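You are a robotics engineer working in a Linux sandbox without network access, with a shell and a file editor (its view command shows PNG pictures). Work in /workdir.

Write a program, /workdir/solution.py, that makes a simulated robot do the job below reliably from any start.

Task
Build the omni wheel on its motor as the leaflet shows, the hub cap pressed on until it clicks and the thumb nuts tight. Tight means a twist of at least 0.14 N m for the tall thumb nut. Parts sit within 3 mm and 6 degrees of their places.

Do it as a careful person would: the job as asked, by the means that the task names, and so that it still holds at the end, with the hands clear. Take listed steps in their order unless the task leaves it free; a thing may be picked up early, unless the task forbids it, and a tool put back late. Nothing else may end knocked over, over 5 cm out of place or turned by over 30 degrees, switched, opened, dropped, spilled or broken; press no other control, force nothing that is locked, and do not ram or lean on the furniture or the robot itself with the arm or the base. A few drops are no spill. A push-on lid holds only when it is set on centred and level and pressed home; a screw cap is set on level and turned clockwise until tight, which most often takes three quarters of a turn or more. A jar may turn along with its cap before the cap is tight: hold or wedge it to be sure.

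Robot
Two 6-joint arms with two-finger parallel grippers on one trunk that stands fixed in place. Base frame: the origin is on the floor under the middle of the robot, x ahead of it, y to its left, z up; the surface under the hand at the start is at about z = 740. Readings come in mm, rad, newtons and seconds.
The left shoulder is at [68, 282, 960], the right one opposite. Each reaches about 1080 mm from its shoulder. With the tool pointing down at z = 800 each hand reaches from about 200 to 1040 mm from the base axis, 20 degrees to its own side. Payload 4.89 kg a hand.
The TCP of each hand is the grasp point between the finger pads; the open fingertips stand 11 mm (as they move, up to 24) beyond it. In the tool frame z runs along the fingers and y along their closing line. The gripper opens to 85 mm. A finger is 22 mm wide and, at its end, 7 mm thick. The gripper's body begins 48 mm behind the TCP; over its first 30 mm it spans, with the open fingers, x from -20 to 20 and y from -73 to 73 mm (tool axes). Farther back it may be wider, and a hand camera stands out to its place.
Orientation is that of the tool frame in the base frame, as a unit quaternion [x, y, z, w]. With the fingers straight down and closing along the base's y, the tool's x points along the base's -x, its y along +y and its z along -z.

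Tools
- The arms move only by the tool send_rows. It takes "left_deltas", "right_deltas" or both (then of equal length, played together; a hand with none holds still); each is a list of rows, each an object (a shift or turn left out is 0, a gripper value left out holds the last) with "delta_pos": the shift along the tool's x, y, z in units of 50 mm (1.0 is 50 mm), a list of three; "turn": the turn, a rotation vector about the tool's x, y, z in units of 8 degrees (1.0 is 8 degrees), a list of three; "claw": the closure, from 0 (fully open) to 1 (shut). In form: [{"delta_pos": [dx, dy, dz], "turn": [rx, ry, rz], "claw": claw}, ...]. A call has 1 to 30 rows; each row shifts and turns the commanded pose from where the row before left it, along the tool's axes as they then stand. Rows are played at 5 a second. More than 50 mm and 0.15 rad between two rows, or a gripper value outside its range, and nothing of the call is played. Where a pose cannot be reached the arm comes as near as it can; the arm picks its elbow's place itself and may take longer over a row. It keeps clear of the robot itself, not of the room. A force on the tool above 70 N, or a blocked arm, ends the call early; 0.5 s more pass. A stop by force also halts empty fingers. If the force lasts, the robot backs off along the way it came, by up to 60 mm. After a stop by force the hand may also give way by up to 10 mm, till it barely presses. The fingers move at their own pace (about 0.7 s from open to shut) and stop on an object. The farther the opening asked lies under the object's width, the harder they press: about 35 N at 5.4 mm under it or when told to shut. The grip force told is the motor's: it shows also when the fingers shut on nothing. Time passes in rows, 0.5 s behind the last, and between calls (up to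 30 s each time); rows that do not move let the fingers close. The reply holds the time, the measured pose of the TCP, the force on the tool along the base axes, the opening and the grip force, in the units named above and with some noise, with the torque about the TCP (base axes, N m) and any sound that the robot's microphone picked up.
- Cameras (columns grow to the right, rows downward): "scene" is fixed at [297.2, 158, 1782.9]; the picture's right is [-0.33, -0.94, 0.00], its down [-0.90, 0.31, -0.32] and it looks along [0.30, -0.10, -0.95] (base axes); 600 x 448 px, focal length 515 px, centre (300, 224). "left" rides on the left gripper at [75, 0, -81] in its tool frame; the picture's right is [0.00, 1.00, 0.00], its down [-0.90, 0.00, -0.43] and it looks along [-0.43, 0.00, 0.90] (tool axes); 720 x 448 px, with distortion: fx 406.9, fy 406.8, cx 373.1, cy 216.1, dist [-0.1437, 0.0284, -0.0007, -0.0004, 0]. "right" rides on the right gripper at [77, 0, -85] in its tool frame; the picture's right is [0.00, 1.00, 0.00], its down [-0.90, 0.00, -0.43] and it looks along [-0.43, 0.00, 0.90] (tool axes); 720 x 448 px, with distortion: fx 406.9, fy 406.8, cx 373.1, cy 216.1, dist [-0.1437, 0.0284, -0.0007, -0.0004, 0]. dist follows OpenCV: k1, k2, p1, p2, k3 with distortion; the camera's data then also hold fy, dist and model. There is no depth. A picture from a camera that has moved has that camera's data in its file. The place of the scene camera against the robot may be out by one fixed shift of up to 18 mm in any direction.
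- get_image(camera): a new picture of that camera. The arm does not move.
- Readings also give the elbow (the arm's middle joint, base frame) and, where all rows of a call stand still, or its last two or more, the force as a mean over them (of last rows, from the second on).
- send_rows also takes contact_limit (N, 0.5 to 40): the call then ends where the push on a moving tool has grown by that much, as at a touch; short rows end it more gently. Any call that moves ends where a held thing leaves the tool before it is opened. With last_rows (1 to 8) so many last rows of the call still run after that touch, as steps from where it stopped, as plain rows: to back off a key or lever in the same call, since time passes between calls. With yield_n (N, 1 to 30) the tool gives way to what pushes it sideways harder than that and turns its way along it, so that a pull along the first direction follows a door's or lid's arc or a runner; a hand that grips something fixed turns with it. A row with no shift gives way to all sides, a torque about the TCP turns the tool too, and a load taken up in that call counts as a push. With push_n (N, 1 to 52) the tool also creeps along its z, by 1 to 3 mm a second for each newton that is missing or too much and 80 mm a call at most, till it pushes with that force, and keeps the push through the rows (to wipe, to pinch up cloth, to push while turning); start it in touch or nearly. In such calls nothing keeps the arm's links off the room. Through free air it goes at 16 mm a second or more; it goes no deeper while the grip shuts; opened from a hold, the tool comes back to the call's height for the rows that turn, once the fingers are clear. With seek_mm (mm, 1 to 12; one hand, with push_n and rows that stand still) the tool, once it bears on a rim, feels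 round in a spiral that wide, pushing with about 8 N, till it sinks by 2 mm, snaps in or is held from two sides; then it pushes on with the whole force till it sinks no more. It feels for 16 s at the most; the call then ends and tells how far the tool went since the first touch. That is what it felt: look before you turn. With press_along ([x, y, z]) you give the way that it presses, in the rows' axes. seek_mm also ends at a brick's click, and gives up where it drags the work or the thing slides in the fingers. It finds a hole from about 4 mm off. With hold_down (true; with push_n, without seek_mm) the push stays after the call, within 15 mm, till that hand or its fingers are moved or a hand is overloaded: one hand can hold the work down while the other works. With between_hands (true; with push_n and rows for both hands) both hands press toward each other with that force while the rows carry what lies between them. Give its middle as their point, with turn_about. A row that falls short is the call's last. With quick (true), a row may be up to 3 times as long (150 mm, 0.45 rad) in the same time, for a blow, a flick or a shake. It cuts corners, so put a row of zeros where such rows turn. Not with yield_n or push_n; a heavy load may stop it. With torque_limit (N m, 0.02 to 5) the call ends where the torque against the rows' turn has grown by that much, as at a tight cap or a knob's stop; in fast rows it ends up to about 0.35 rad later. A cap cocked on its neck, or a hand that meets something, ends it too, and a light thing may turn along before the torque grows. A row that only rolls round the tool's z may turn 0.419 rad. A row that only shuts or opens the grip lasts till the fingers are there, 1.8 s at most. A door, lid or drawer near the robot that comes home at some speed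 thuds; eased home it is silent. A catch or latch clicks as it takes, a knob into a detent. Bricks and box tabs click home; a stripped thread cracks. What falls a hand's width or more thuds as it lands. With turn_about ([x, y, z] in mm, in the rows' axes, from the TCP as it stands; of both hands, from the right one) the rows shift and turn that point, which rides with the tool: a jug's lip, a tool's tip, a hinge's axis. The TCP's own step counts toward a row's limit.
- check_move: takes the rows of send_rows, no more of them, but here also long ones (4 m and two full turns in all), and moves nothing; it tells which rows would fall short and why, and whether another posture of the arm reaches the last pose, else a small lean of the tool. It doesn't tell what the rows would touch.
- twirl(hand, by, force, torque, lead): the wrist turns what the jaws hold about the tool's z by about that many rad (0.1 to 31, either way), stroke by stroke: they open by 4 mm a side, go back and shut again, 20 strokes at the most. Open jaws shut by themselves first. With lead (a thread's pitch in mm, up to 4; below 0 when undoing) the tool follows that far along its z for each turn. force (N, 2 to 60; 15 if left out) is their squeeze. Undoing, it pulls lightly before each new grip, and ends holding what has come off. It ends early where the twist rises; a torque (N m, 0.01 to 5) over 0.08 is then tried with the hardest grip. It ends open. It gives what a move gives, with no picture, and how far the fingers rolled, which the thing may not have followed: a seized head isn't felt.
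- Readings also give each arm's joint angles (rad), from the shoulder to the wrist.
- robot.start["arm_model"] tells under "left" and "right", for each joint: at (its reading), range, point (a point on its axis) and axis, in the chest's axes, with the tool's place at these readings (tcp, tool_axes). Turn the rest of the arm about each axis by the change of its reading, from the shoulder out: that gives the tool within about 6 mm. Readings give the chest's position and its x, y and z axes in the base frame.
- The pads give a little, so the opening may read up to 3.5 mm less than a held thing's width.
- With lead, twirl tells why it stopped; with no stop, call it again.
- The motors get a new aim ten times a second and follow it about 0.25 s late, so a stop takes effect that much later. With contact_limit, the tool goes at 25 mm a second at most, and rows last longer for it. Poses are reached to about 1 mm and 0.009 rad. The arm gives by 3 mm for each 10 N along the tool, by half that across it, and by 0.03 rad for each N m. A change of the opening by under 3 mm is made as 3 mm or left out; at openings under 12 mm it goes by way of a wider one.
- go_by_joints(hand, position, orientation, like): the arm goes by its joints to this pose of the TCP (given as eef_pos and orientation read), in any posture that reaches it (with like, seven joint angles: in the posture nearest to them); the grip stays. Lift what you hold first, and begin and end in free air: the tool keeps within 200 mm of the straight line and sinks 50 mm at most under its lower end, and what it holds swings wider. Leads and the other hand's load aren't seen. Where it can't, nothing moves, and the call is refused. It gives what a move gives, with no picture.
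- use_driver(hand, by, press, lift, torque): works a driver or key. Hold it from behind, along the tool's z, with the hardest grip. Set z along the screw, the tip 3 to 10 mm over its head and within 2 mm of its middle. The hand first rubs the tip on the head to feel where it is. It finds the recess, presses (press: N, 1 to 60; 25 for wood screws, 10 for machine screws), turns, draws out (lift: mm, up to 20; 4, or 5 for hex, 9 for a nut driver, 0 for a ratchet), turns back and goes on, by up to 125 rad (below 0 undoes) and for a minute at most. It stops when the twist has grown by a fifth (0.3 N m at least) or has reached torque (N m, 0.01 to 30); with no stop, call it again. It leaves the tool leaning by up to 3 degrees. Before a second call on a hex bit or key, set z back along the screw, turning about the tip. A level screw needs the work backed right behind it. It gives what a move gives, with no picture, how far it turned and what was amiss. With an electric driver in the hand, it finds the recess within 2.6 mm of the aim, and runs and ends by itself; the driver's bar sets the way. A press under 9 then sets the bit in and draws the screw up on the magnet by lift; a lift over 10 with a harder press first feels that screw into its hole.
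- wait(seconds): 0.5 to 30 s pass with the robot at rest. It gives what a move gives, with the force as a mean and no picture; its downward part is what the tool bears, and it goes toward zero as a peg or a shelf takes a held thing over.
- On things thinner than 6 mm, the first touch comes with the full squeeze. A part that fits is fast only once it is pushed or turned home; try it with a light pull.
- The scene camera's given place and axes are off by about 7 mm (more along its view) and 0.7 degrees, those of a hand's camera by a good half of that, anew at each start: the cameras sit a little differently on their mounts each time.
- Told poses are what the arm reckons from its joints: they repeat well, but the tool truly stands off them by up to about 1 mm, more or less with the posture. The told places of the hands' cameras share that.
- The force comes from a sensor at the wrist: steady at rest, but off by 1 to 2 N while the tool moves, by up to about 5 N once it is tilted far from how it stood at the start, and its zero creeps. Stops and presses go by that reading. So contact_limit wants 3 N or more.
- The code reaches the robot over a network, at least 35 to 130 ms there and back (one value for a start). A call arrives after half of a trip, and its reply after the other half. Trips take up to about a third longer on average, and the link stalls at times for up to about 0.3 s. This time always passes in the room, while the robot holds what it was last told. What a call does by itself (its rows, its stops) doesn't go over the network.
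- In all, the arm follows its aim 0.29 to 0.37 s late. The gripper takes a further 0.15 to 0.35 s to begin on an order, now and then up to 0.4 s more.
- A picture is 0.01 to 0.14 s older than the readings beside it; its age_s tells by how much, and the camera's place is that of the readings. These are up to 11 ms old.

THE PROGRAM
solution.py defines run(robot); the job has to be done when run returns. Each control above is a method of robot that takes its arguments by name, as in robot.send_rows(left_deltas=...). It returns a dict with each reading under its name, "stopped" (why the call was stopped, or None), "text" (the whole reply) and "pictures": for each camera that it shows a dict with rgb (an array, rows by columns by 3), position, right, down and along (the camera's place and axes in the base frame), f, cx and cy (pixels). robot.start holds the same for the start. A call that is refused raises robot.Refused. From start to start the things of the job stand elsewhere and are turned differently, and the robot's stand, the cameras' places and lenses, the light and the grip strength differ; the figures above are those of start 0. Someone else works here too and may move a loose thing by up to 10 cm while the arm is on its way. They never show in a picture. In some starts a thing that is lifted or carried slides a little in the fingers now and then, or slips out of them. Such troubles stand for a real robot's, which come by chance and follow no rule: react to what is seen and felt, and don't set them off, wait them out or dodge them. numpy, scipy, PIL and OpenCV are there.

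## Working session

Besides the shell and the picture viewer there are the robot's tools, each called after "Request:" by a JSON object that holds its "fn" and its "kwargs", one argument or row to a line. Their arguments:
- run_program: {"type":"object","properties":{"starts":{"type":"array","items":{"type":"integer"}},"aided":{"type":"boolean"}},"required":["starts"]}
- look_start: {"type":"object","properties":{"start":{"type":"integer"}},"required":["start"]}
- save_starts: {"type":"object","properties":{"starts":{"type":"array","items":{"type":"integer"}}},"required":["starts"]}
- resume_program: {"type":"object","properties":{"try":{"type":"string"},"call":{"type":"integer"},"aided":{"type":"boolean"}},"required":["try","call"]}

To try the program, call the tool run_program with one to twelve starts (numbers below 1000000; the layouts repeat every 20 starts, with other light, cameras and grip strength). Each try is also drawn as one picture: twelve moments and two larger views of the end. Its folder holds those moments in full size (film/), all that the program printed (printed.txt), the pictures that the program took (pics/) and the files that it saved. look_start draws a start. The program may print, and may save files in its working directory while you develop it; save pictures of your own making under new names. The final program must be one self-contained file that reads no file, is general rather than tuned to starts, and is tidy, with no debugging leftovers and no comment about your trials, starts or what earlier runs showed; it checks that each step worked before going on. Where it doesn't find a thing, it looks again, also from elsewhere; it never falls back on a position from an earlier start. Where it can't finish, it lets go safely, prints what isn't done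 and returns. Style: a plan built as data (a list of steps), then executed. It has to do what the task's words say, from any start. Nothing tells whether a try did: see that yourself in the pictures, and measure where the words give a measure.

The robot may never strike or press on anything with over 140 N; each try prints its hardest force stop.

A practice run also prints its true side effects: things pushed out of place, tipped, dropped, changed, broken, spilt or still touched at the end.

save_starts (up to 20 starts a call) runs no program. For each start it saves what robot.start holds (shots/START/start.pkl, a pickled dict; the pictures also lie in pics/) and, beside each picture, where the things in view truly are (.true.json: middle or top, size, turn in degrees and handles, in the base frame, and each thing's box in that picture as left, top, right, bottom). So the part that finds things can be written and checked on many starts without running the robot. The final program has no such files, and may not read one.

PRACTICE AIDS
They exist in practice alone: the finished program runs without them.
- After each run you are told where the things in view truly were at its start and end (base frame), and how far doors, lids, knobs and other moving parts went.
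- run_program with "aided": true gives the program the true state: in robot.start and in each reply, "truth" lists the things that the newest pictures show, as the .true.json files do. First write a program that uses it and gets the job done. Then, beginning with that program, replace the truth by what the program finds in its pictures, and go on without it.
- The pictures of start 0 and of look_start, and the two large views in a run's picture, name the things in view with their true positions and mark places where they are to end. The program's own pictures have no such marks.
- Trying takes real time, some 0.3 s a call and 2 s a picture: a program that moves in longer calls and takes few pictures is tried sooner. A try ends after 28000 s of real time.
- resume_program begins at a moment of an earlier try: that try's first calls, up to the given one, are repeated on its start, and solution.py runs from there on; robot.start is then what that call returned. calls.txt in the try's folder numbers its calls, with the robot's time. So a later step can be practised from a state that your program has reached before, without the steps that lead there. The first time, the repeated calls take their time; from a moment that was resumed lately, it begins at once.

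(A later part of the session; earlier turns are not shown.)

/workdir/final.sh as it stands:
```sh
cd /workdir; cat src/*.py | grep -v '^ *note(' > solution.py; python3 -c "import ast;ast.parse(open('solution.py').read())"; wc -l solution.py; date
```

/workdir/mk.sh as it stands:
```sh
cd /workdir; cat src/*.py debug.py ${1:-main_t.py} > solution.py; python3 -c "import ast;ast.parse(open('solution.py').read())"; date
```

```bash
cd /workdir && cat src/60_cell.py src/65_calibrate.py
```

```text
# ---------------------------------------------------------------- the work cell

CLUTTER, WHEEL_ZONE = 50.0, 175.0
STATIONS = [(x, y, TABLE) for y in (-300, -30, 240, 510) for x in (430, 720)]

# A place to look for a part, and the frames at which it was seen; one that is astray may lie anyhow, on other things.
Lead = collections.namedtuple("Lead", "point astray seen", defaults=[()])


def roof(points, posts, margin):
    """The height of the posts, grown by margin, under each point."""
    x, y, radius, top = np.reshape(posts, (-1, 4)).T
    over = np.hypot(points[:, :1] - x, points[:, 1:2] - y) < radius + margin
    return np.where(over, top + margin, TABLE).max(axis=1, initial=TABLE)


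def touching(points, posts, margin):
    """Whether any point is within margin of a post; what stands higher than the flange has room under it."""
    x, y, radius, top = np.reshape(posts, (-1, 4)).T
    bottom = np.where(top > TABLE + FLANGE_TOP + 5, TABLE + FLANGE_TOP, 0)
    over = np.hypot(points[:, :1] - x, points[:, 1:2] - y) < radius + margin
    return bool((over & (points[:, 2:] < top + margin) & (points[:, 2:] > bottom - margin)).any())


class Cell:
    """The robot and all that is known of the table."""

    def __init__(self, robot):
        readings = dict(robot.start)
        self.robot, self.sounds = robot, []
        self.arms = {name: Arm(robot, readings, self.sounds, name) for name in ("left", "right")}
        self.motor = None
        self.back = WORK_AREA[1]  # the hands stay short of this x, and so of the leaflet
        self.overview, self.overview_shift = None, np.eye(4)
        self.leads, self.bare_spots = collections.defaultdict(list), []
        self.filled = {}  # seat: the frame of its part on the motor, as it was seen
        self.begun = set()  # seats that may hold a part

    def arms_for(self, point):
        """The arms, the better one first, for work between this point and the motor."""
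        return sorted(self.arms.values(), key=lambda arm: max(apart(arm.base, point), apart(arm.base, self.motor)))

    def seat_frame(self, arm, seat):
        return arm.motor @ (self.filled[seat.disc.seat] if seat.disc else np.eye(4)) @ seat.frame

    def screened(self, arm, shape, frame):
        """The shape at this frame, without the edges that other parts on the wheel or in the hand hide."""
        parts = [(Shape(SHAFT, *STUDS.members), arm.motor)]
        parts += [(seat.kind.shape, arm.motor @ place) for seat, place in self.filled.items()]
        parts += [(arm.load.kind.shape, arm.frame @ arm.load.held)] if arm.load else []
        return shape.behind(Screen(part, inverse(frame) @ place) for part, place in parts
                            if np.linalg.norm(place[:3, 3] - frame[:3, 3]) > 10)

    def posts(self):
        """Upright cylinders (x, y, radius, top) that cover the motor and all that is on it."""
        if self.motor is None:
            return [(0, 0, 2000, TABLE + SHAFT_TOP)]
        own = [((0, 0, PLATE_TOP), 66), ((0, 0, FLANGE_TOP), 44), ((0, 0, SHAFT_TOP), 6)]
        own += [(polar(70.0, angle, 16.0), 18) for angle in (45, 135, 225, 315)]
        own += [(polar(STUD_RING, angle, STUD_TOP), 3) for angle in STUD_ANGLES]
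        tops = carry(self.motor, [top for top, _ in own])
        posts = [(x, y, radius, z) for (x, y, z), (_, radius) in zip(tops, own)]
        for seat in self.begun:
            if seat in self.filled or not seat.disc:
                posts += seat.kind.posts(self.motor @ self.filled.get(seat, seat.frame))
        return posts

    def hides(self, eye, point):
        """Whether the wheel stands between the eye and a point on the table."""
        if self.motor is None or (apart(point, self.motor) < RIM + 20 and point[2] > TABLE + 35):
            return False
        return touching(point + np.arange(25, 400, 8)[:, None] * unit(eye - point), self.posts(), 8)

    def in_the_open(self, place):
        return any(apart(place, spot) < 25 for spot in self.bare_spots)

    def clear(self, points, posts, margin, spot, trust=0.0):
        """Whether the points keep off the posts, the table, unknown clutter round the spot, and the back.

        Within trust of the spot there is known to be room beyond the back.
        """
        away = np.hypot(*(points[:, :2] - spot[:2]).T)
        ground = TABLE + np.clip(0.6 * (away - 40), 0.5, 15 if self.in_the_open(spot) else CLUTTER)
        wall = TABLE + 5 * (points[:, 0] - self.back) * (away > trust)
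        return (points[:, 2] > np.maximum(ground, wall)).all() and not touching(points, posts, margin)

    def travel(self, arm, goal):
        """Goes straight up, low over all that is on the way, and straight down to the goal."""
        for other in self.arms.values():
            if other is not arm:
                self.park(other)
        self.cross(arm, goal)

    def cross(self, arm, goal):
        way, posts, heights = arm.way(arm.aim, goal, 42), self.posts(), []
        for frame in way:
            points = arm.body(frame, arm.width)
            if arm.load:
                points = np.concatenate([points, carry(frame @ arm.load.held, arm.load.kind.hull)])
            needed = np.maximum(roof(points, posts, 22) - 10, TABLE + CLUTTER)
            heights.append(frame[2, 3] + (needed - points[:, 2]).max())
        heights = ndimage.maximum_filter1d(heights, 3, mode="nearest")
        way = [arm.within_reach(raised(frame, max(0.0, height - frame[2, 3]))) for frame, height in zip(way, heights)]
        arm.move(way[0], *way, way[-1], goal)

    def park(self, arm):
        if not arm.parked:
            self.cross(arm, pointing_down(PARK * (1, arm.side, 1), 0))
            arm.parked = True

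    def view(self, arm, point, yaw, distance, slant=LENS_SLANT, unlike=None):
        """A picture of the point, from as near to the wish as the arm, the room and the sight allow.

        With unlike, it is taken from quite another direction than that picture.
        """
        point, posts = np.asarray(point, float), self.posts()
        changes = itertools.product(range(-180, 180, 20), (0, -10, 10, 20, 30), (0, 40, 90))
        for swing, tip, retreat in sorted(changes, key=lambda change: np.abs(change) @ (0.4, 1, 0.3)):
            frame = pointing_down((0, 0, 0), yaw + swing, slant + tip - LENS_SLANT)
            frame[:3, 3] = point - carry(frame @ LENS, (distance + retreat) * Z)
            eye = (frame @ LENS)[:3, 3]
            if unlike is not None and angle_between(eye - point, unlike.eye - point) < 28:
                continue
            if (arm.posture(frame).spare > 5 and not self.hides(eye, point)
                    and self.clear(arm.body(frame, OPEN) - 10 * Z, posts, 5, point)):
                self.travel(arm, frame)
                if arm.width < OPEN - 4:
                    arm.grip(OPEN)
                return arm.look()
        raise Trouble(f"the {arm.name} hand cannot look there")

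    def look_over(self):
        """Takes the fixed camera's picture of the table, with both arms out of the way."""
        for arm in self.arms.values():
            self.park(arm)
        self.overview = Picture(self.robot.get_image(camera="scene")["pictures"]["scene"])
        self.overview.frame = self.overview_shift @ self.overview.told
        return self.overview

    def free_spot(self, arm):
        """A bare stretch of table between the motor and this arm."""
        view = Overhead(self.look_over(), WORK_AREA, TABLE)
        bare = view.valid & (np.abs(view.grey - cv2.GaussianBlur(view.grey, (0, 0), 6)) < 0.07)
        bare &= (np.abs(view.grey - 1) < 0.25) & (np.ptp(view.rgb, axis=-1) < 0.2)
        room = ndimage.distance_transform_edt(np.pad(cv2.medianBlur(bare.astype(np.uint8), 3), 1))[1:-1, 1:-1]
        places = view.place(np.moveaxis(np.indices(room.shape), 0, -1))
        wish = self.motor[:2, 3] + 220 * unit(arm.base[:2] - self.motor[:2, 3])
        score = np.minimum(room, 90) - 0.15 * np.linalg.norm(places - wish, axis=-1)
        score[np.linalg.norm(places - self.motor[:2, 3], axis=-1) <= WHEEL_ZONE] = -np.inf
        self.bare_spots.append(np.r_[places.reshape(-1, 2)[score.argmax()], TABLE])
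        return self.bare_spots[-1]


# ---------------------------------------------------------------- finding the motor

def motor_in(picture, window):
    level, free = (20, 20, 20, 0.1, 0.1, 10), (20, 20, 20, 5, 5, 10)
    for spot in spot_motor(picture, window):
        frames = [spot @ turn(Z, yaw) for yaw in range(-45, 45, 5)]
        for reaches, keep in ((WIDE[:3], 3), (WIDE, 1)):
            frames = [fit([picture], MOTOR, frame, level, reaches) for frame in frames]
            frames = sorted(frames, key=lambda frame: -agreement([picture], MOTOR, frame))[:keep]
        frame = fit([picture], MOTOR, frames[0], free)
        if agreement([picture], MOTOR, frame) > 0.6:
            return frame
    return None


def hand_eye(pictures, seen):
    """The camera's offset from its told place, and the motor's frame, from several sightings."""
    local = [inverse(picture.frame) @ frame for picture, frame in zip(pictures, seen)]
    noise = np.array([0.25, 0.25, 0.3, 0.004, 0.004, 0.002])

    def unpack(values):
        return nudge(np.eye(4), values[:6]), upright(*values[6:])

    def misses(values):
        mount, motor = unpack(values)
        gaps = [gap(picture.told @ mount @ frame, motor) / noise for picture, frame in zip(pictures, local)]
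        return np.r_[np.ravel(gaps), (values[8] - TABLE) / 0.3, values[:3] / 15, values[3:6] / 0.03]

    first = np.r_[np.zeros(6), seen[0][:3, 3], heading(seen[0][:3, 0])]
    return unpack(optimize.least_squares(misses, first, loss="soft_l1", x_scale="jac").x)


def reading_bias(pictures):
    """The level offset between the told camera places and the told tool places."""
    rows = np.concatenate([np.c_[picture.tool[:3, :3], np.eye(3)[:, :2]] for picture in pictures])
    offsets = np.concatenate([picture.told[:3, 3] - picture.tool[:3, 3] for picture in pictures])
    return np.r_[np.linalg.lstsq(rows, offsets, rcond=None)[0][3:], 0.0]


def survey(cell):
    """Finds the motor, and how far back the parts lie."""
    overview = cell.look_over()
    discs = [spot for disc in DISCS for spot in disc.spot(overview, WORK_AREA, TABLE)[:1]]
    spots = [spot[:3, 3] for spot in spot_motor(overview, WORK_AREA)]
    for point in spots + STATIONS:
        arm = min(cell.arms.values(), key=lambda arm: apart(arm.base, point))
        motor = motor_in(cell.view(arm, point + FLANGE_TOP * Z, 0, 310, 20), window_about(point, 200))
        if motor is not None:
            break
    else:
        raise Trouble("the motor is not to be seen")
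    for spot in spots:
        if apart(spot, motor) < 45:
            cell.overview_shift = shift(*(motor[:2, 3] - spot[:2]))
    overview.frame = cell.overview_shift @ overview.told
    cell.motor = upright(*motor[:2, 3], TABLE, heading(motor[:3, 0]))
    cell.back = max([(cell.overview_shift @ disc)[0, 3] + RIM for disc in discs] + [motor[0, 3] + 2 * RIM])
    for kind in DISCS + (ROLLER, CAP):
        cell.leads[kind] = leads_in_overview(cell, kind)
    note("motor", cell.motor, "shift", cell.overview_shift[:2, 3], "back", cell.back, {k.name: len(v) for k, v in cell.leads.items()})


def calibrate(cell, name):
    """Learns how the hand's camera sits, and where the studs stand, by looking at the motor from all round."""
    arm, pictures, seen = cell.arms[name], [], []
    for yaw, slant, distance in ((0, 20, 310), (-85, 25, 235), (0, 42, 245), (85, 25, 235), (40, 12, 225)):
        picture = cell.view(arm, cell.motor[:3, 3] + FLANGE_TOP * Z, -arm.side * yaw, distance, slant)
        frame = motor_in(picture, window_about(cell.motor[:3, 3], 110))
        if frame is not None:
            pictures.append(picture)
            seen.append(frame @ turn(Z, 90 * np.round(wrap(heading(cell.motor[:3, 0]) - heading(frame[:3, 0])) / 90)))
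    if len(pictures) < 4:
        raise Trouble("the motor was lost from sight")
    arm.mount, motor = hand_eye(pictures, seen)
    for picture in pictures:
        picture.frame = picture.told @ arm.mount
    if agreement(pictures, MOTOR, motor) < 0.6:
        raise Trouble("the sightings of the motor do not agree")
    angle = max(range(-60, 60, 2), key=lambda angle: agreement(pictures[1:], STUDS, motor @ turn(Z, angle), 2.0))
    motor = fit(pictures, STUDS, motor @ turn(Z, angle), (0.02, 0.02, 0.02, 0.01, 0.01, 3), (3, 2, 2))
    for other in cell.arms.values():
        if other.motor is not None:
            motor = motor @ turn(Z, 120 * np.round(wrap(heading(other.motor[:3, 0]) - heading(motor[:3, 0])) / 120))
    bias = reading_bias(pictures)
    arm.bias, arm.aim = arm.bias + bias, shift(*bias) @ arm.aim
    cell.motor = arm.motor = motor
    note(arm.name, "mount", arm.mount, "motor", motor, "bias", bias, [agreement([p], MOTOR, motor) for p in pictures])
```

```bash
cd /workdir && cat src/70_fetch.py
```

```text
# ---------------------------------------------------------------- finding a loose part

# A part's frame, and posts that cover the like parts round it.
Sighting = collections.namedtuple("Sighting", "frame neighbours")


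def leads_in_overview(cell, kind):
    """Where the fixed camera saw parts of that kind; those near the motor go first, while the wheel is low."""
    points = [spot[:3, 3] for spot in kind.spot(cell.overview, WORK_AREA, TABLE)]
    if kind.round:
        points.sort(key=lambda point: (min(apart(point, cell.motor), 150), point[1]))
    if cell.filled:
        points = [point for point in points if apart(point, cell.motor) > RIM + 5
                  and not cell.hides(cell.overview.eye, point)]
    return [Lead(point, False) for point in points]


def loose_parts(cell, kind, picture, *hints):
    """The frames of the parts of that kind in the picture, but for those that are seated."""
    seated = [cell.motor @ frame for seat, frame in cell.filled.items() if seat.kind is kind]
    return [frame for frame in recognise(picture, kind, *hints) if all(
        off_sight(picture, frame, other) > kind.size[0] + 3 or frame[2, 3] > other[2, 3] + 22 for other in seated)]


def leads_from_above(cell, kind, point, yaw):
    """Where a hand's camera, from high above the point, sees parts of that kind."""
    arm = min(cell.arms.values(), key=lambda arm: apart(arm.base, point))
    picture = cell.view(arm, point, yaw, 370, 20)
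    frames = loose_parts(cell, kind, picture, WORK_AREA, (TABLE,), 0.5)
    note("sweep", point, [(f[:2, 3].round(), round(agreement([picture], kind.shape, f), 2)) for f in frames])
    return [Lead(frame[:3, 3], False, [frame]) for frame in frames]


def search(cell, kind):
    """Gives leads: the remembered ones, those of a new overview, and those of a sweep over the table."""
    leads = cell.leads[kind]

    def used_up(more):
        leads.extend(more)
        while leads:
            yield leads.pop(0)

    yield from used_up([])
    if kind is not NUT:
        cell.look_over()
        yield from used_up(leads_in_overview(cell, kind))
    round_wheel = [(carry(cell.motor, polar(130.0, angle)), angle + 180) for angle in (-90, 180, 90, 0)]
    stations = [(np.array(station), 0) for station in STATIONS]
    for point, yaw in stations[:4] + round_wheel + stations[4:]:
        with contextlib.suppress(Trouble):
            yield from used_up(leads_from_above(cell, kind, point, yaw))
    cell.look_over()
    doubtful = leads_in_overview(cell, kind) + [Lead(cell.motor[:3, 3] + FLANGE_TOP * Z, True)]
    yield from used_up(lead._replace(astray=True) for lead in doubtful)


def floors_near(cell, point):
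    """The heights at which a part that has gone astray near this point may lie."""
    floors = [TABLE, TABLE + 12, TABLE + 26]
    if apart(point, cell.motor) < WHEEL_ZONE:
        top = max([FLANGE_TOP] + [cell.filled[disc.seat][2, 3] + disc.face
                                  for disc in DISCS if disc.seat in cell.filled])
        floors += list(TABLE + np.arange(top - 15, SHAFT_TOP, 15))
    return floors


def facing(arm, kind, point, seen):
    """The heading along which to look at a part: from the arm's side, but at the face of a leaning disc."""
    leaning = [frame for frame in seen if not kind.round and lean(frame) > 30]
    return heading(-leaning[0][:3, 2]) if leaning else arm.azimuth(point)


def look_again(cell, arm, kind, first, frame, distance):
    """The part's frame from this picture and a second one from another side; None if they don't bear it out."""
    point = frame[:3, 3]
    second = cell.view(arm, point, facing(arm, kind, point, [frame]), distance, unlike=first)
    sight = unit(point - first.eye)
    axes = sight, unit(np.cross(sight, point - second.eye))
    frames = [fit([first, second], kind.shape, slide(second, kind.shape, guess, 10, axes)[1],
                  (5, 5, 5, 10, 10, 10), (4, 3, 2, 2, 2)) for guess in (frame, frame @ FLIP)]
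    frame = max(frames, key=lambda frame: agreement([first, second], kind.shape, frame))
    shares = [agreement([picture], kind.shape, frame) for picture in (first, second)]
    note("two views", frame, heading(frame[:3, 2]), shares, [agreement([first, second], kind.shape, f) for f in frames])
    return frame if min(shares) > 0.55 and np.mean(shares) > 0.62 else None


def squared(kind, frame):
    """The frame; that of a lying round part is spun about its axis so that its x points down."""
    return frame @ turn(Z, heading(-frame[2, :2])) if kind.round and not standing(frame) else frame


def examine(cell, arm, kind, lead):
    """Looks closely at a lead. Gives a sighting of the nearest loose part, or None."""
    (point, astray, seen), distance = lead, 185 + 0.6 * kind.size[0]
    floors = floors_near(cell, point) if astray else (TABLE,)
    with contextlib.suppress(Trouble):
        for attempt in range(3):
            picture = cell.view(arm, point, facing(arm, kind, point, seen), distance + 60 * (astray and not attempt))
            frames = loose_parts(cell, kind, picture, window_about(point, 140), floors, 0.55, seen)
            note("examine", kind.name, point, lead.astray, [(f[:3, 3].round(1), round(agreement([picture], kind.shape, f), 2)) for f in frames])
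            if not frames:
                break
            frame, *others = sorted(frames, key=lambda frame: apart(frame, point))
            centred, point, seen = apart(frame, point) < 35, frame[:3, 3], [frame]
            if not centred:
                continue
            if kind is NUT or not kind.rests_on_table(frame) or agreement([picture], kind.shape, frame) < 0.8:
                frame = look_again(cell, arm, kind, picture, frame, distance)
            if frame is not None:
                return Sighting(squared(kind, frame), [post for other in others for post in kind.posts(other)])
    return None


# ---------------------------------------------------------------- choosing a grasp

# The part is taken at the tool frame grasp and let go at the tool frame place.
Route = collections.namedtuple("Route", "effort grip grasp place")


def grasps_of(kind, frame, grips):
    """Gives each grip and tool frame that takes the part with the fingertips clear of what it rests on."""
    pitches = (0, 15, -15, 25, -25, 30, -30, 35, -35, 45, -45, -52) if kind.round else (0, 3, 6, 10, 18, 26, -30, -48)
    for grip in grips:
        stand = frame @ shift(z=grip.at)
        if kind.round and not standing(frame):
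            stand, room = stand @ turn(Y, -90), kind.size[0] - 2 * grip.ends
            yaws = (90, 270) if grip.ends else (0, 180)
        elif not grip.ends:
            stand, room = stand if frame[2, 2] > -0.5 else stand @ FLIP, grip.half
            yaws = range(0, 360, 20 if kind.round else 60)
        else:
            continue
        for yaw, pitch in itertools.product(yaws, pitches):
            sine, cosine = np.sin(np.radians(pitch)), np.cos(np.radians(pitch))
            offset = 0 if grip.ends else (6 if kind.round else 11) * sine
            beyond = min(grip.beyond, (room - 1.2 - (PAD_HALF - abs(offset)) * abs(sine)) / cosine)
            yield grip, stand @ pointing_down((0, 0, 0), yaw, pitch) @ shift(-offset, 0, beyond - fingertip(grip.width))


def effort(arm, frame):
    """How awkward this tool frame is for the arm; without end where it is out of reach."""
    posture = arm.posture(frame)
    if posture.spare < 1:
        return np.inf
    pointing_home = max(0, -frame[0, 2])
    failures = sum(np.abs((frame - other) * (30, 30, 30, 1)).max() < 6 for other in arm.spurned)
    return ((tool_lean(frame) / 12) ** 2 + abs(posture.roll) / 40 + max(0, 2 - posture.spare / 15)
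            + 5 * pointing_home + 15 * failures)


def plan_route(cell, arm, kind, sighting, grips, goals, most_lean):
    """The easiest way with room to spare to take the sighted part to one of the goals, or None."""
    frame, options = sighting.frame, []
    for grip, grasp in grasps_of(kind, frame, grips):
        camera_over_part = grasp[2, 0] > 0.2
        options.append((effort(arm, grasp) + 4 * camera_over_part, grip, grasp))
    posts, best = cell.posts(), Route(np.inf, None, None, None)
    posts += [(x, y, radius - 3.5, top - 3) for x, y, radius, top in sighting.neighbours]
    for margin, penalty in ((7, 0), (2.5, 10)):

        def roomy(tool, grip, spot):
            return cell.clear(arm.body(tool, grip.opening), posts, margin, spot[:3, 3], trust=90)

        for cost, grip, grasp in sorted(options, key=lambda option: option[0]):
            if cost + penalty >= best.effort or not roomy(grasp, grip, frame):
                continue
            for goal in goals:
                place = goal @ inverse(frame) @ grasp
                total = cost + penalty + effort(arm, place) if tool_lean(place) <= most_lean else np.inf
                if total < best.effort and (tool_lean(place) < 12 or roomy(place, grip, goal)):
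                    best = Route(total, grip, grasp, place)
    return best if best.grip else None


def direct_route(cell, arm, seat, sighting):
    """The route that takes the part straight to the seat."""
    goals = [cell.seat_frame(arm, seat) @ twin for twin in seat.kind.twins]
    return plan_route(cell, arm, seat.kind, sighting, seat.kind.grips[:1], goals, seat.lean)


def relay_route(cell, arm, seat, sighting):
    """The route that leaves the part on a bare spot, lying so that it is easiest to get from there to the seat."""
    kind, spot = seat.kind, cell.free_spot(arm)
    rests = [Sighting(upright(*spot, yaw) @ rest, []) for rest in kind.rests
             for yaw in ([0] if kind.round and standing(rest) else range(0, 360, 30))]

    def route_to(start, rest):
        goals = [raised(rest.frame, 9 * (kind is CAP)) @ twin for twin in kind.twins]  # the cap is too flat
        return plan_route(cell, arm, kind, start, kind.grips, goals, 55)

    def cost(route):
        return route.effort if route else np.inf

    costs = np.array([cost(direct_route(cell, arm, seat, rest)) for rest in rests])
    best = rests[costs.argmin()]
    costs = [direct if direct < np.inf else 200 + cost(route_to(rest, best)) for direct, rest in zip(costs, rests)]
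    note("relay to", spot, np.round(costs))
    routes = (route_to(sighting, rests[index]) for index in np.argsort(costs)
              if costs[index] < np.inf or not cell.in_the_open(sighting.frame))
    return next(filter(None, routes), None)


def pinch_route(cell, arm, seat, sighting):
    """The route that takes a small part anyhow out of a tight place, to a bare spot."""
    if not seat.kind.round or cell.in_the_open(sighting.frame):
        return None
    middle, goal = upright(*sighting.frame[:3, 3]), raised(upright(*cell.free_spot(arm)), seat.kind.size[0])
    return plan_route(cell, arm, seat.kind, sighting._replace(frame=middle), [PINCH], [goal @ s for s in SPINS], 55)


# ---------------------------------------------------------------- taking and putting down

def come_down(cell, arm, grasp, opening, back):
    """Brings the open fingers round a thing from the offset back, by touch; false if something is in their way."""
    up = unit(back)
    arm.grip(opening)
    cell.travel(arm, shift(*back) @ grasp)
    if not arm.feel_down(back @ up - 5, 6, 5, up):
        arm.settle(shift(*5 * up) @ grasp, 0.7)
        arm.feel_down(gap(grasp, arm.frame)[:3] @ up, 6, 1.5, up)
    note("at grasp", gap(arm.frame, grasp)[:3], arm.readings[arm.name + "_ft_force"], "back", back)
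    return abs(gap(grasp, arm.frame)[:3] @ up) < 2


def take(cell, arm, kind, frame, route):
    """Picks the part up: from above or, a leaning disc or a part under the wheel, along the fingers."""
    grip, hand = route.grip, arm.body(route.grasp, route.grip.opening)
    back = 32 * Z
    if (hand[:, 2] <= roof(hand, cell.posts(), 2)).any() or (not kind.round and lean(frame) > 30):
        back = gap(route.grasp, arm.within_reach(route.grasp @ shift(z=-50)))[:3]
    note("route", route.effort, "grasp", route.grasp, "place", route.place, "lean", tool_lean(route.grasp), tool_lean(route.place))
    arm.trying = [route.grasp]
    cell.leads[kind].insert(0, Lead(frame[:3, 3], True))
    if come_down(cell, arm, route.grasp, grip.opening, back):
        arm.grip(0)
    note("gripped", arm.width, arm.readings[arm.name + "_grasp_force"], arm.readings[arm.name + "_ft_force"])
    if grip is PINCH and 10 < arm.width < grip.opening - 3:
        grip = grip._replace(width=arm.width)
    if grip.width - 3.5 < arm.width < grip.width + 1.5:
        arm.trying, held = [route.place], inverse(arm.frame) @ frame
        arm.load = Load(kind, grip, shift(y=-carry(held, grip.at * Z)[1]) @ held, shift(*back[:2]) @ arm.frame)
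        cell.leads[kind].pop(0)
    else:
        arm.grip(grip.opening)
    arm.move(shift(*back) @ arm.aim, pace=8)
    if not arm.load:
        raise Trouble(f"the fingers did not get hold of the {kind.name}")


def put_down(cell, arm, place):
    """Sets the load down on the table and keeps a lead to it."""
    kind, point = arm.load.kind, (place @ arm.load.held)[:3, 3]
    cell.travel(arm, raised(place, 24))
    arm.feel_down(38, 4, pace=2)
    arm.release()
    cell.leads[kind].insert(0, Lead(point, True))


def put_back(cell, arm):
    """Sets the load down where it was taken or, if that was on the wheel, on a bare spot."""
    place = arm.load.origin
    part = place @ arm.load.held
    underside = np.r_[part[:2, 3], carry(part, arm.load.kind.hull)[:, 2].min()]
    if part[2, 3] > TABLE + 30:
        place = shift(*cell.free_spot(arm) - underside) @ place
    put_down(cell, arm, place)


def fetch(cell, seat):
    """Finds a part for the seat and picks it up. Gives the arm and the tool frame that seats the part."""
    kind, relays = seat.kind, 0
    for lead in search(cell, kind):
        ways = sorted(itertools.product((direct_route, relay_route, pinch_route), cell.arms_for(lead.point)),
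                      key=lambda way: sum(apart(frame, lead.point) < 45 for frame in way[1].spurned) // 2)
        arm = ways[0][1]
        sighting = examine(cell, arm, kind, lead)
        for planner, other in ways:
            route = sighting and planner(cell, other, seat, sighting)
            if route and other is not arm:
                closer = Lead(sighting.frame[:3, 3], lead.astray, [sighting.frame])
                arm, sighting = other, examine(cell, other, kind, closer)
                route = sighting and planner(cell, arm, seat, sighting)
            if route:
                take(cell, arm, kind, sighting.frame, route)
                if planner is direct_route:
                    return arm, route.place
                put_down(cell, arm, route.place)
                relays += 1
                break
        if relays > 3:
            break
    raise Trouble(f"no {kind.name} to be had")
```

```bash
cd /workdir && cat src/80_steps.py src/90_plan.py debug.py main_t.py
```

```text
# ---------------------------------------------------------------- seating a part

WIGGLES = ((0, 0), (0, 0), (1.2, 0), (-1.2, 0), (0, 0.9), (0, -0.9), (2.4, 0), (-2.4, 0))
TWISTS = (1.3, -1.3)


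def review_load(arm, picture):
    """Measures how the part sits in the fingers, where it may have slid."""
    kind, expected, axes = arm.load.kind, picture.tool @ arm.load.held, picture.tool[:3, :3]
    slack = (3, 0.5, 3, 0.5, 10, 0.5) if kind.round else (9, 9, 9, 9, 9, 9)
    guesses = [nudge(expected, np.r_[0, 0, 0, np.radians(swing) * axes[:, 1]]) for swing in (0, -9, 9)]
    guesses += [slide(picture, kind.shape, guess, 10, (Y @ axes.T, Z @ axes.T))[1] for guess in guesses]
    frames = [fit([picture], kind.shape, guess, slack, reaches, axes)
              for guess in guesses for reaches in (WIDE, (3, 2, 2, 2))]
    frame = max(frames, key=lambda frame: agreement([picture], kind.shape, frame)
                - 0.04 * min(angle_between(frame[:3, 2], expected[:3, 2]), 4))
    note("in hand", agreement([picture], kind.shape, frame), in_axes(gap(expected, frame), axes), "width", arm.width)
    if agreement([picture], kind.shape, frame) < 0.5:
        raise Trouble(f"the {kind.name} is not to be seen in the fingers")
    sight = unit(expected[:3, 3] - picture.eye)
    depth = sight @ gap(expected, frame)[:3]
    if kind is ROLLER and abs(depth) < 2.6:  # a roller's outline tells its distance no better than this
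        frame = shift(*-0.8 * depth * sight) @ frame
    arm.load = arm.load._replace(held=inverse(picture.tool) @ frame)


def follow_wheel(cell, arm, picture):
    """How far the picture shows the wheel off its known place; it makes up for the arm's own error there.

    A wheel that has been shoved farther than that is given its new place.
    """
    disc = [disc for disc in DISCS if disc.seat in cell.filled][-1]
    known = arm.motor @ cell.filled[disc.seat]
    shape = cell.screened(arm, disc.shape, known)
    frame = fit([picture], shape, known, (1, 1, 0.1, 0.05, 0.05, 0.5), (4, 3, 2, 2))
    note("wheel", inverse(known) @ frame, agreement([picture], shape, frame))
    if agreement([picture], shape, frame) > 0.55 and apart(frame, known) < 2:
        return frame @ inverse(known)
    guesses = [slide(picture, shape, known @ turn(Z, yaw), 30) for yaw in range(-12, 13, 2)]
    frame = fit([picture], shape, max(guesses, key=lambda guess: guess[0])[1], (3, 3, 0.1, 0.05, 0.05, 3), (3, 2, 2))
    note("!! wheel shoved?", inverse(known) @ frame, agreement([picture], shape, frame))
    if agreement([picture], shape, frame) > 0.75:
        for owner in (cell, *cell.arms.values()):
            owner.motor = frame @ inverse(known) @ owner.motor
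    return np.eye(4)


def aligned(place, load, target):
    """The tool frame nearest to place that brings the load to the target."""
    frame = place @ load.held
    step = min((gap(frame, target @ twin) for twin in load.kind.twins), key=lambda step: np.linalg.norm(step[3:]))
    if load.kind.round:
        step[3:] -= frame[:3, 2] * (frame[:3, 2] @ step[3:])
    return nudge(frame, step) @ inverse(load.held)


def sink(arm, goal):
    """Lowers the load by touch toward the goal's height; gives how far above that it ends."""
    kind = arm.load.kind
    limit, pace = (4, 1) if kind.round else (12, 2)
    end = 2.2 if kind is CAP else -0.8  # the cap is left loose, to be pressed home afterwards
    arm.feel_down(arm.frame[2, 3] - goal[2, 3] - end, limit, pace)
    note("down", gap(goal, arm.frame)[:3], arm.readings[arm.name + "_ft_force"], np.degrees(gap(goal, arm.frame)[5]))
    return arm.frame[2, 3] - goal[2, 3]


def insert(cell, arm, seat, place):
    """Carries the load over its seat, lowers it by touch, and lets go once it is all the way in."""
    kind, hover, posts = seat.kind, seat.entry + 12, cell.posts()
    cell.travel(arm, raised(place, hover))
    for ahead, aside in WIGGLES:
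        picture = arm.look()
        review_load(arm, picture)
        error = follow_wheel(cell, arm, picture) if kind.round else np.eye(4)
        goal = aligned(place, arm.load, error @ cell.seat_frame(arm, seat))
        cramped = tool_lean(goal) > 12 and not cell.clear(arm.body(goal, arm.width + 7.5), posts, 0, goal[:3, 3])
        if cramped or tool_lean(goal) > seat.lean + 4:
            raise Trouble(f"the {kind.name} sits askew in the fingers")
        goal = shift(*polar(ahead, heading(goal[:3, 1]) - 90) + aside * goal[:3, 1]) @ goal
        if arm.feel(raised(goal, seat.entry + 2), 10, pace=5):
            raise Trouble(f"something is in the way of the {kind.name}")
        arm.settle(raised(goal, seat.entry + 2), 0.45)
        note("settled", gap(raised(goal, seat.entry + 2), arm.frame)[:3] @ goal[:3, :3])
        height = sink(arm, goal)
        for twist in TWISTS:
            if not kind.round and seat.play[1] <= height < 12:  # on its studs, but caught on a roller's end
                twisted = goal @ arm.load.held @ turn(Z, twist) @ inverse(arm.load.held)
                arm.move(raised(twisted, height + 3), pace=4)
                height = sink(arm, goal)
        if height < seat.play[1]:
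            arm.release()
            return
        arm.move(raised(arm.aim, hover - height), pace=8)
    raise Trouble(f"the {kind.name} does not go in")


def shows_seated(cell, arm, seat, picture):
    """Whether the picture shows a part in the seat. If so, its frame is noted."""
    expected, (low, high) = cell.seat_frame(arm, seat), seat.play
    shape, picture = cell.screened(arm, seat.kind.shape, expected), picture.tinted(seat.kind.tint)
    frames = [fit([picture], shape, raised(expected, rise), seat.slack, (4, 3, 2, 2, 2))
              for rise in np.arange(0, low, -3)]
    frame = max(frames, key=lambda frame: agreement([picture], shape, frame))
    seated = (agreement([picture], shape, frame) > 0.6 and apart(frame, expected) < 2.2
              and low - 1 < frame[2, 3] - expected[2, 3] < high + 1
              and angle_between(frame[:3, 2], expected[:3, 2]) < 5)
    note("seated", seat.kind.name, seated, gap(expected, frame)[:3], angle_between(frame[:3, 2], expected[:3, 2]), agreement([picture], shape, frame))
    if seated:
        cell.filled[seat] = inverse(arm.motor) @ frame
    return seated


def inspect(cell, arm, seat):
    """Looks at the seat, from a second side if need be; true if its part is in it."""
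    cell.filled.pop(seat, None)
    kind, picture = seat.kind, None
    point = cell.seat_frame(arm, seat)[:3, 3]
    yaw = arm.posture(arm.aim).yaw if kind is ROLLER else arm.azimuth(point)
    distance, slant = 180 + 0.8 * kind.size[0], 40 if kind in (CAP, NUT) else LENS_SLANT
    for _ in range(2):
        picture = cell.view(arm, point, yaw, distance, slant, unlike=picture)
        if kind.round:
            follow_wheel(cell, arm, picture)
        if shows_seated(cell, arm, seat, picture):
            return True
    return False


# ---------------------------------------------------------------- the steps

TIGHT = 0.2  # N m


def wheel_arm(cell):
    return cell.arms_for(cell.motor)[0]


def fill(cell, seat):
    """Puts a part into the seat, unless one is found there."""
    if seat in cell.begun and inspect(cell, wheel_arm(cell), seat):
        return
    cell.begun.discard(seat)
    try:
        arm, place = fetch(cell, seat)
        insert(cell, arm, seat, place)
    finally:
        cell.begun.add(seat)  # a part that slips may also fall into its seat
    if not inspect(cell, arm, seat):
        cell.leads[seat.kind].insert(0, Lead(cell.seat_frame(arm, seat)[:3, 3], True))
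        raise Trouble(f"the {seat.kind.name} does not sit right")


def check_rollers(cell, disc):
    """Looks that all of the disc's pockets are still filled, and fills those that are not."""
    arm = wheel_arm(cell)
    point = cell.seat_frame(arm, disc.seat)[:3, 3] + disc.face * Z
    picture = cell.view(arm, point, arm.azimuth(point), 230, 15)
    follow_wheel(cell, arm, picture)
    for seat in [seat for seat in disc.pockets if not shows_seated(cell, arm, seat, picture)]:
        fill(cell, seat)


def cover(cell, disc, lower):
    """Lays a disc on the rollers of the lower one, once these are all in place."""
    in_the_way = any(lead.astray and apart(lead.point, cell.motor) < 2 * RIM for lead in cell.leads[disc])
    if not in_the_way:
        check_rollers(cell, lower)
    fill(cell, disc.seat)


def set_cap(cell):
    cell.sounds.clear()
    fill(cell, CAP_SEAT)


def press_cap(cell):
    """Pushes the cap on with the shut fingers, harder each time, until it has clicked."""
    if CAP_SEAT not in cell.filled:
        set_cap(cell)
    arm = wheel_arm(cell)
    top = cell.seat_frame(arm, CAP_SEAT)[:3, 3] + CAP_HALF * Z
    over = pointing_down(top + (fingertip(0) + 5) * Z, arm.azimuth(top))
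    cell.travel(arm, raised(over, 10))
    arm.grip(0)
    for force in (25, 33, 40):
        arm.settle(over, 0.7)
        arm.feel_down(29, force, pace=1)
        clicked = re.search("snap|click", " ".join(cell.sounds))
        note("press", force, gap(over, arm.frame)[:3], cell.sounds)
        arm.move(over, pace=8)
        if clicked:
            break
    if not inspect(cell, arm, CAP_SEAT):
        raise Trouble("the hub cap is not on the shaft")
    if not clicked:
        raise Trouble("the hub cap did not click")


def tighten(cell, seat):
    """Spins a nut down its stud from above, with the fingertips clear of the cap, until it takes the twist."""
    if seat not in cell.filled:
        fill(cell, seat)
    arm = wheel_arm(cell)
    stud = cell.seat_frame(arm, seat)[:3, 3]
    point = np.r_[stud[:2], cell.seat_frame(arm, CAP_SEAT)[2, 3] + CAP_HALF + 2 + fingertip(2 * HEAD_RADIUS)]
    if not come_down(cell, arm, pointing_down(point, arm.azimuth(point) + 40), 31, 32 * Z):
        raise Trouble("the fingers do not come down round the thumb nut")
    for _ in range(6):
        stopped = arm.call("twirl", hand=arm.name, by=31, force=15, torque=TIGHT, lead=1.0)
        note("twirl", stopped, arm.frame[:3, 3] - point, arm.posture(arm.frame).roll, arm.width, arm.readings[arm.name + "_joint angles"][-1])
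        arm.aim = arm.frame
        if stopped:
            break
        arm.settle(pointing_down(point, arm.posture(arm.aim).yaw), 0.7)
    arm.follow([raised(arm.aim, 20)], 7)
    if not inspect(cell, arm, seat):
        cell.leads[NUT].insert(0, Lead(stud, True))
        raise Trouble("the thumb nut is not on its stud")
    gap_under = cell.filled[seat][2, 3] - NUT_HALF - cell.filled[BLUE.seat][2, 3] - BLUE.face
    note("gap under", gap_under, cell.sounds)
    if "rose to the torque" not in (stopped or "") or gap_under > 2:
        raise Trouble("the thumb nut is not tight")


def withdraw(cell):
    for arm in cell.arms.values():
        cell.park(arm)


# ---------------------------------------------------------------- the plan

Step = collections.namedtuple("Step", "title action arguments")

PLAN = [
    Step("find the motor", survey, ()),
    Step("learn the right camera", calibrate, ("right",)),
    Step("learn the left camera", calibrate, ("left",)),
    Step("lay the green disc", fill, (GREEN.seat,)),
    *[Step(f"lay lower roller {n}", fill, (seat,)) for n, seat in enumerate(GREEN.pockets, 1)],
    Step("lay the white disc", cover, (WHITE, GREEN)),
    *[Step(f"lay upper roller {n}", fill, (seat,)) for n, seat in enumerate(WHITE.pockets, 1)],
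    Step("lay the blue disc", cover, (BLUE, WHITE)),
    Step("set the hub cap on", set_cap, ()),
    Step("press the hub cap home", press_cap, ()),
    *[step for n, seat in enumerate(NUT_SEATS, 1) for step in (
        Step(f"set thumb nut {n} on", fill, (seat,)),
        Step(f"tighten thumb nut {n}", tighten, (seat,)))],
    *[Step(f"check that thumb nut {n} is still tight", tighten, (seat,)) for n, seat in enumerate(NUT_SEATS[:-1], 1)],
    Step("take the hands away", withdraw, ()),
]
TRIES = 7


def empty_hands(cell):
    """Puts back what is still held, and keeps a lead to what has fallen."""
    for arm in cell.arms.values():
        load, arm.load = arm.load, None
        arm.spurned, arm.trying = arm.spurned + arm.trying, []
        if load:
            arm.grip(0)
            if abs(arm.width - load.grip.width) < 4 or (load.kind.round and arm.width > 5):
                arm.load = load._replace(grip=load.grip._replace(width=arm.width))
                put_back(cell, arm)
                continue
            below = (arm.frame @ load.held)[:3, 3]
            below[2] = roof(below[None], cell.posts(), 10)[0]
            cell.leads[load.kind].insert(0, Lead(below, True))
        if arm.width < OPEN - 10:
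            arm.grip(arm.width + 8)


def attempt(cell, step, tries):
    """Tries a step until it works, emptying the hands after each failure; false if it never does."""
    for _ in range(tries):
        try:
            step.action(cell, *step.arguments)
            return True
        except (Trouble, cell.robot.Refused) as trouble:
            print(f"{step.title}: {trouble}")
            note("!! TROUBLE", step.title, trouble)
            if step.action is not empty_hands:
                attempt(cell, Step("empty the hands", empty_hands, ()), 3)
    return False


def run(robot):
    cell = Cell(robot)
    undone = list(PLAN)
    while undone and attempt(cell, undone[0], TRIES):
        undone.pop(0)
    if undone:
        attempt(cell, PLAN[-1], 2)
        print("Not done: " + "; ".join(step.title for step in undone[:-1] or undone))
    else:
        print("The wheel is built.")


import pickle, time, traceback
np.set_printoptions(precision=2,suppress=True,linewidth=250,legacy='1.25')
DBG={'n':0,'shots':[], 't0':time.time(),'t':0,'truth':None}
def in_axes(g,axes): return np.r_[g[:3]@axes,np.degrees(g[3:])@axes]
def note(*a):
    out=[]
    for v in a:
        if isinstance(v,np.ndarray) and v.shape==(4,4): v=np.r_[v[:3,3],Rotation.from_matrix(v[:3,:3]).as_euler('xyz',degrees=True)]
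        elif isinstance(v,(list,tuple)) and len(v) and all(isinstance(x,(float,np.floating)) for x in v): v=np.array(v)
        elif isinstance(v,(float,np.floating)): v=round(float(v),2)
        out.append(str(v).replace('array',''))
    head=f"[c{DBG['n']} p{len(DBG['shots'])-1} t{DBG['t']:.0f}]"
    with open('log.txt','a') as f: print(head,*out,file=f)
    if out and out[0] in ('GAVE UP','ALL DONE'): print(head,*out)
class Spy:
    def __init__(s,r): s.r=r; s.start=r.start; s.Refused=r.Refused
    def __getattr__(s,name):
        f=getattr(s.r,name)
        def g(**k):
            DBG['n']+=1; rep=f(**k); DBG['t']=rep.get('time',DBG['t'])
            if name=='get_image': DBG['truth']=rep.get('truth')
            else:
                snd=[l for l in rep['text'].split('\n') if not re.match(r'(time|left_|right_|chest|left joints|right joints)',l)]
                if snd: note('   >>',name,' | '.join(snd)[:400].replace('the force on the tool changed by as much as was asked; the commanded pose now lies on the row\'s line, as far along as the tool got','touch'))
            return rep
        return g
_Pinit=Picture.__init__
def _init(self,data,tool=None,width=None,mount=np.eye(4)):
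    _Pinit(self,data,tool,width,mount)
    d=dict(data); d['rgb']=cv2.imencode('.png',np.asarray(data['rgb']))[1]; d['truth']=DBG['truth']
    DBG['shots'].append((d,tool,width,mount,DBG['n']))
Picture.__init__=_init
def dump():
    pickle.dump(DBG['shots'],open('shots.pkl','wb'))
    print('real time',round(time.time()-DBG['t0']),'cpu',round(time.process_time()))
def _named():
    N={'ROLLER':ROLLER,'CAP':CAP,'NUT':NUT,'CAP_SEAT':CAP_SEAT}
    for i,s in enumerate(NUT_SEATS): N[f'N{i}']=s
    for d in DISCS:
        N[d.name]=d; N[d.name+'s']=d.seat
        for i,s in enumerate(d.pockets): N[d.name+str(i)]=s
    return N
def _enc(v):
    for k,o in _named().items():
        if v is o: return '@'+k
    if isinstance(v,Lead): return ('LEAD',v.point,v.astray)
    if isinstance(v,dict): return {_enc(k):_enc(x) for k,x in v.items()}
    if isinstance(v,(list,set)): return type(v)(_enc(x) for x in v)
    return v
def _dec(v):
    if isinstance(v,str) and v[:1]=='@': return _named()[v[1:]]
    if isinstance(v,tuple) and len(v)==3 and isinstance(v[0],str) and v[0]=='LEAD': return Lead(*v[1:])
    if isinstance(v,dict): return {_dec(k):_dec(x) for k,x in v.items()}
    if isinstance(v,(list,set)): return type(v)(_dec(x) for x in v)
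    return v
def checkpoint(cell,title):
    st={'arms':{n:{k:v for k,v in a.__dict__.items() if k not in('robot','readings','sounds')} for n,a in cell.arms.items()},
        'readings':{k:v for k,v in cell.arms['left'].readings.items() if k not in('pictures','truth')},'title':title,
        'cell':{k:v for k,v in cell.__dict__.items() if k not in('robot','arms','overview')}}
    DBG.setdefault('ck',{})[DBG['n']]=pickle.dumps(_enc(st)); note('== next:',title)
    pickle.dump(DBG['ck'],open('ck.pkl','wb'))
def restore(robot,blob,n):
    import base64
    st=_dec(pickle.loads(base64.b64decode(blob)))
    spy=Spy(robot); spy.start=dict(st['readings']); spy.start.update({k:v for k,v in robot.start.items() if k!='pictures'})
    cell=Cell(spy); leads=cell.leads; cell.sounds+=st['cell'].pop('sounds',[]); cell.__dict__.update(st['cell']); leads.update(cell.leads); cell.leads=leads
    cell.__dict__.pop('spurned',0)
    for n_,d in st['arms'].items(): d.pop('sounds',0); cell.arms[n_].__dict__.update(d)
    DBG['n']=n
    return cell,st['title']
def run(robot):
    if 'BLOB' in globals():
        cell,title=restore(robot,BLOB,NCALL); steps=PLAN[[s.title for s in PLAN].index(title):]
    else: cell,steps=Cell(Spy(robot)),PLAN
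    try:
        if 'custom' in globals(): steps=custom(cell,steps)
        for step in steps:
            checkpoint(cell,step.title)
            if not attempt(cell,step,globals().get('DTRIES',4)): note('GAVE UP',step.title); attempt(cell,PLAN[-1],2); break
        else: note('ALL DONE')
    except Exception: print(traceback.format_exc())
    dump()
DTRIES=5
```

```bash
cd /workdir && sh final.sh && awk 'length>120{print FILENAME": "FNR": "length}' solution.py; grep -n "note(\|open(\|print(" solution.py; cat > tmp/unused.py <<'E'
import ast,collections,sys
src=open('solution.py').read(); t=ast.parse(src)
loads=collections.Counter()
for n in ast.walk(t):
    if isinstance(n,ast.Name) and isinstance(n.ctx,ast.Load): loads[n.id]+=1
    if isinstance(n,ast.Attribute) and isinstance(n.ctx,ast.Load): loads[n.attr]+=1
for n in ast.walk(t):
    if isinstance(n,(ast.FunctionDef,ast.ClassDef)) and not loads[n.name] and not n.name.startswith('__'): print('unused def',n.name)
    if isinstance(n,ast.Attribute) and isinstance(n.ctx,ast.Store) and not loads[n.attr]: print('unused attr',n.attr,n.lineno)
    if isinstance(n,(ast.Import,ast.ImportFrom)):
        for a in n.names:
            if not loads[a.asname or a.name]: print('unused import',a.name)
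for n in t.body:
    if isinstance(n,ast.Assign):
        for m in ast.walk(n):
            if isinstance(m,ast.Name) and isinstance(m.ctx,ast.Store) and not loads[m.id]: print('unused global',m.id)
for f in ast.walk(t):
    if isinstance(f,ast.FunctionDef):
        st={m.id for m in ast.walk(f) if isinstance(m,ast.Name) and isinstance(m.ctx,ast.Store)}|{a.arg for a in f.args.args}
        ld={m.id for m in ast.walk(f) if isinstance(m,ast.Name) and isinstance(m.ctx,ast.Load)}
        u=st-ld-{'_','self'}
        if u: print('unused local',f.name,u)
import builtins
defined=set(dir(builtins))
for n in ast.walk(t):
    if isinstance(n,ast.Name) and isinstance(n.ctx,ast.Store): defined.add(n.id)
    if isinstance(n,(ast.FunctionDef,ast.ClassDef)): defined.add(n.name)
    if isinstance(n,ast.arg): defined.add(n.arg)
    if isinstance(n,ast.ExceptHandler) and n.name: defined.add(n.name)
    if isinstance(n,(ast.Import,ast.ImportFrom)):
        for a in n.names: defined.add(a.asname or a.name)
print('undefined',{n.id for n in ast.walk(t) if isinstance(n,ast.Name)}-defined)
E
python3 tmp/unused.py; python3 -c "import solution; print(len(solution.PLAN))"
```

```text
1700 solution.py
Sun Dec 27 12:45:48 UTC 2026
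964:    def in_the_open(self, place):
973:        ground = TABLE + np.clip(0.6 * (away - 40), 0.5, 15 if self.in_the_open(spot) else CLUTTER)
1325:              if costs[index] < np.inf or not cell.in_the_open(sighting.frame))
1331:    if not seat.kind.round or cell.in_the_open(sighting.frame):
1685:            print(f"{step.title}: {trouble}")
1698:        print("Not done: " + "; ".join(step.title for step in undone[:-1] or undone))
1700:        print("The wheel is built.")
unused def run
unused local edges {'eye'}
unused local edges {'eye'}
unused local posts {'low'}
unused local candidates {'floors'}
undefined set()
29
```

```bash
cd /workdir && echo "DTRIES=7" > main_t.py && sh mk.sh && tail -3 solution.py
```

```text
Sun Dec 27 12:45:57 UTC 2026
    except Exception: print(traceback.format_exc())
    dump()
DTRIES=7
```

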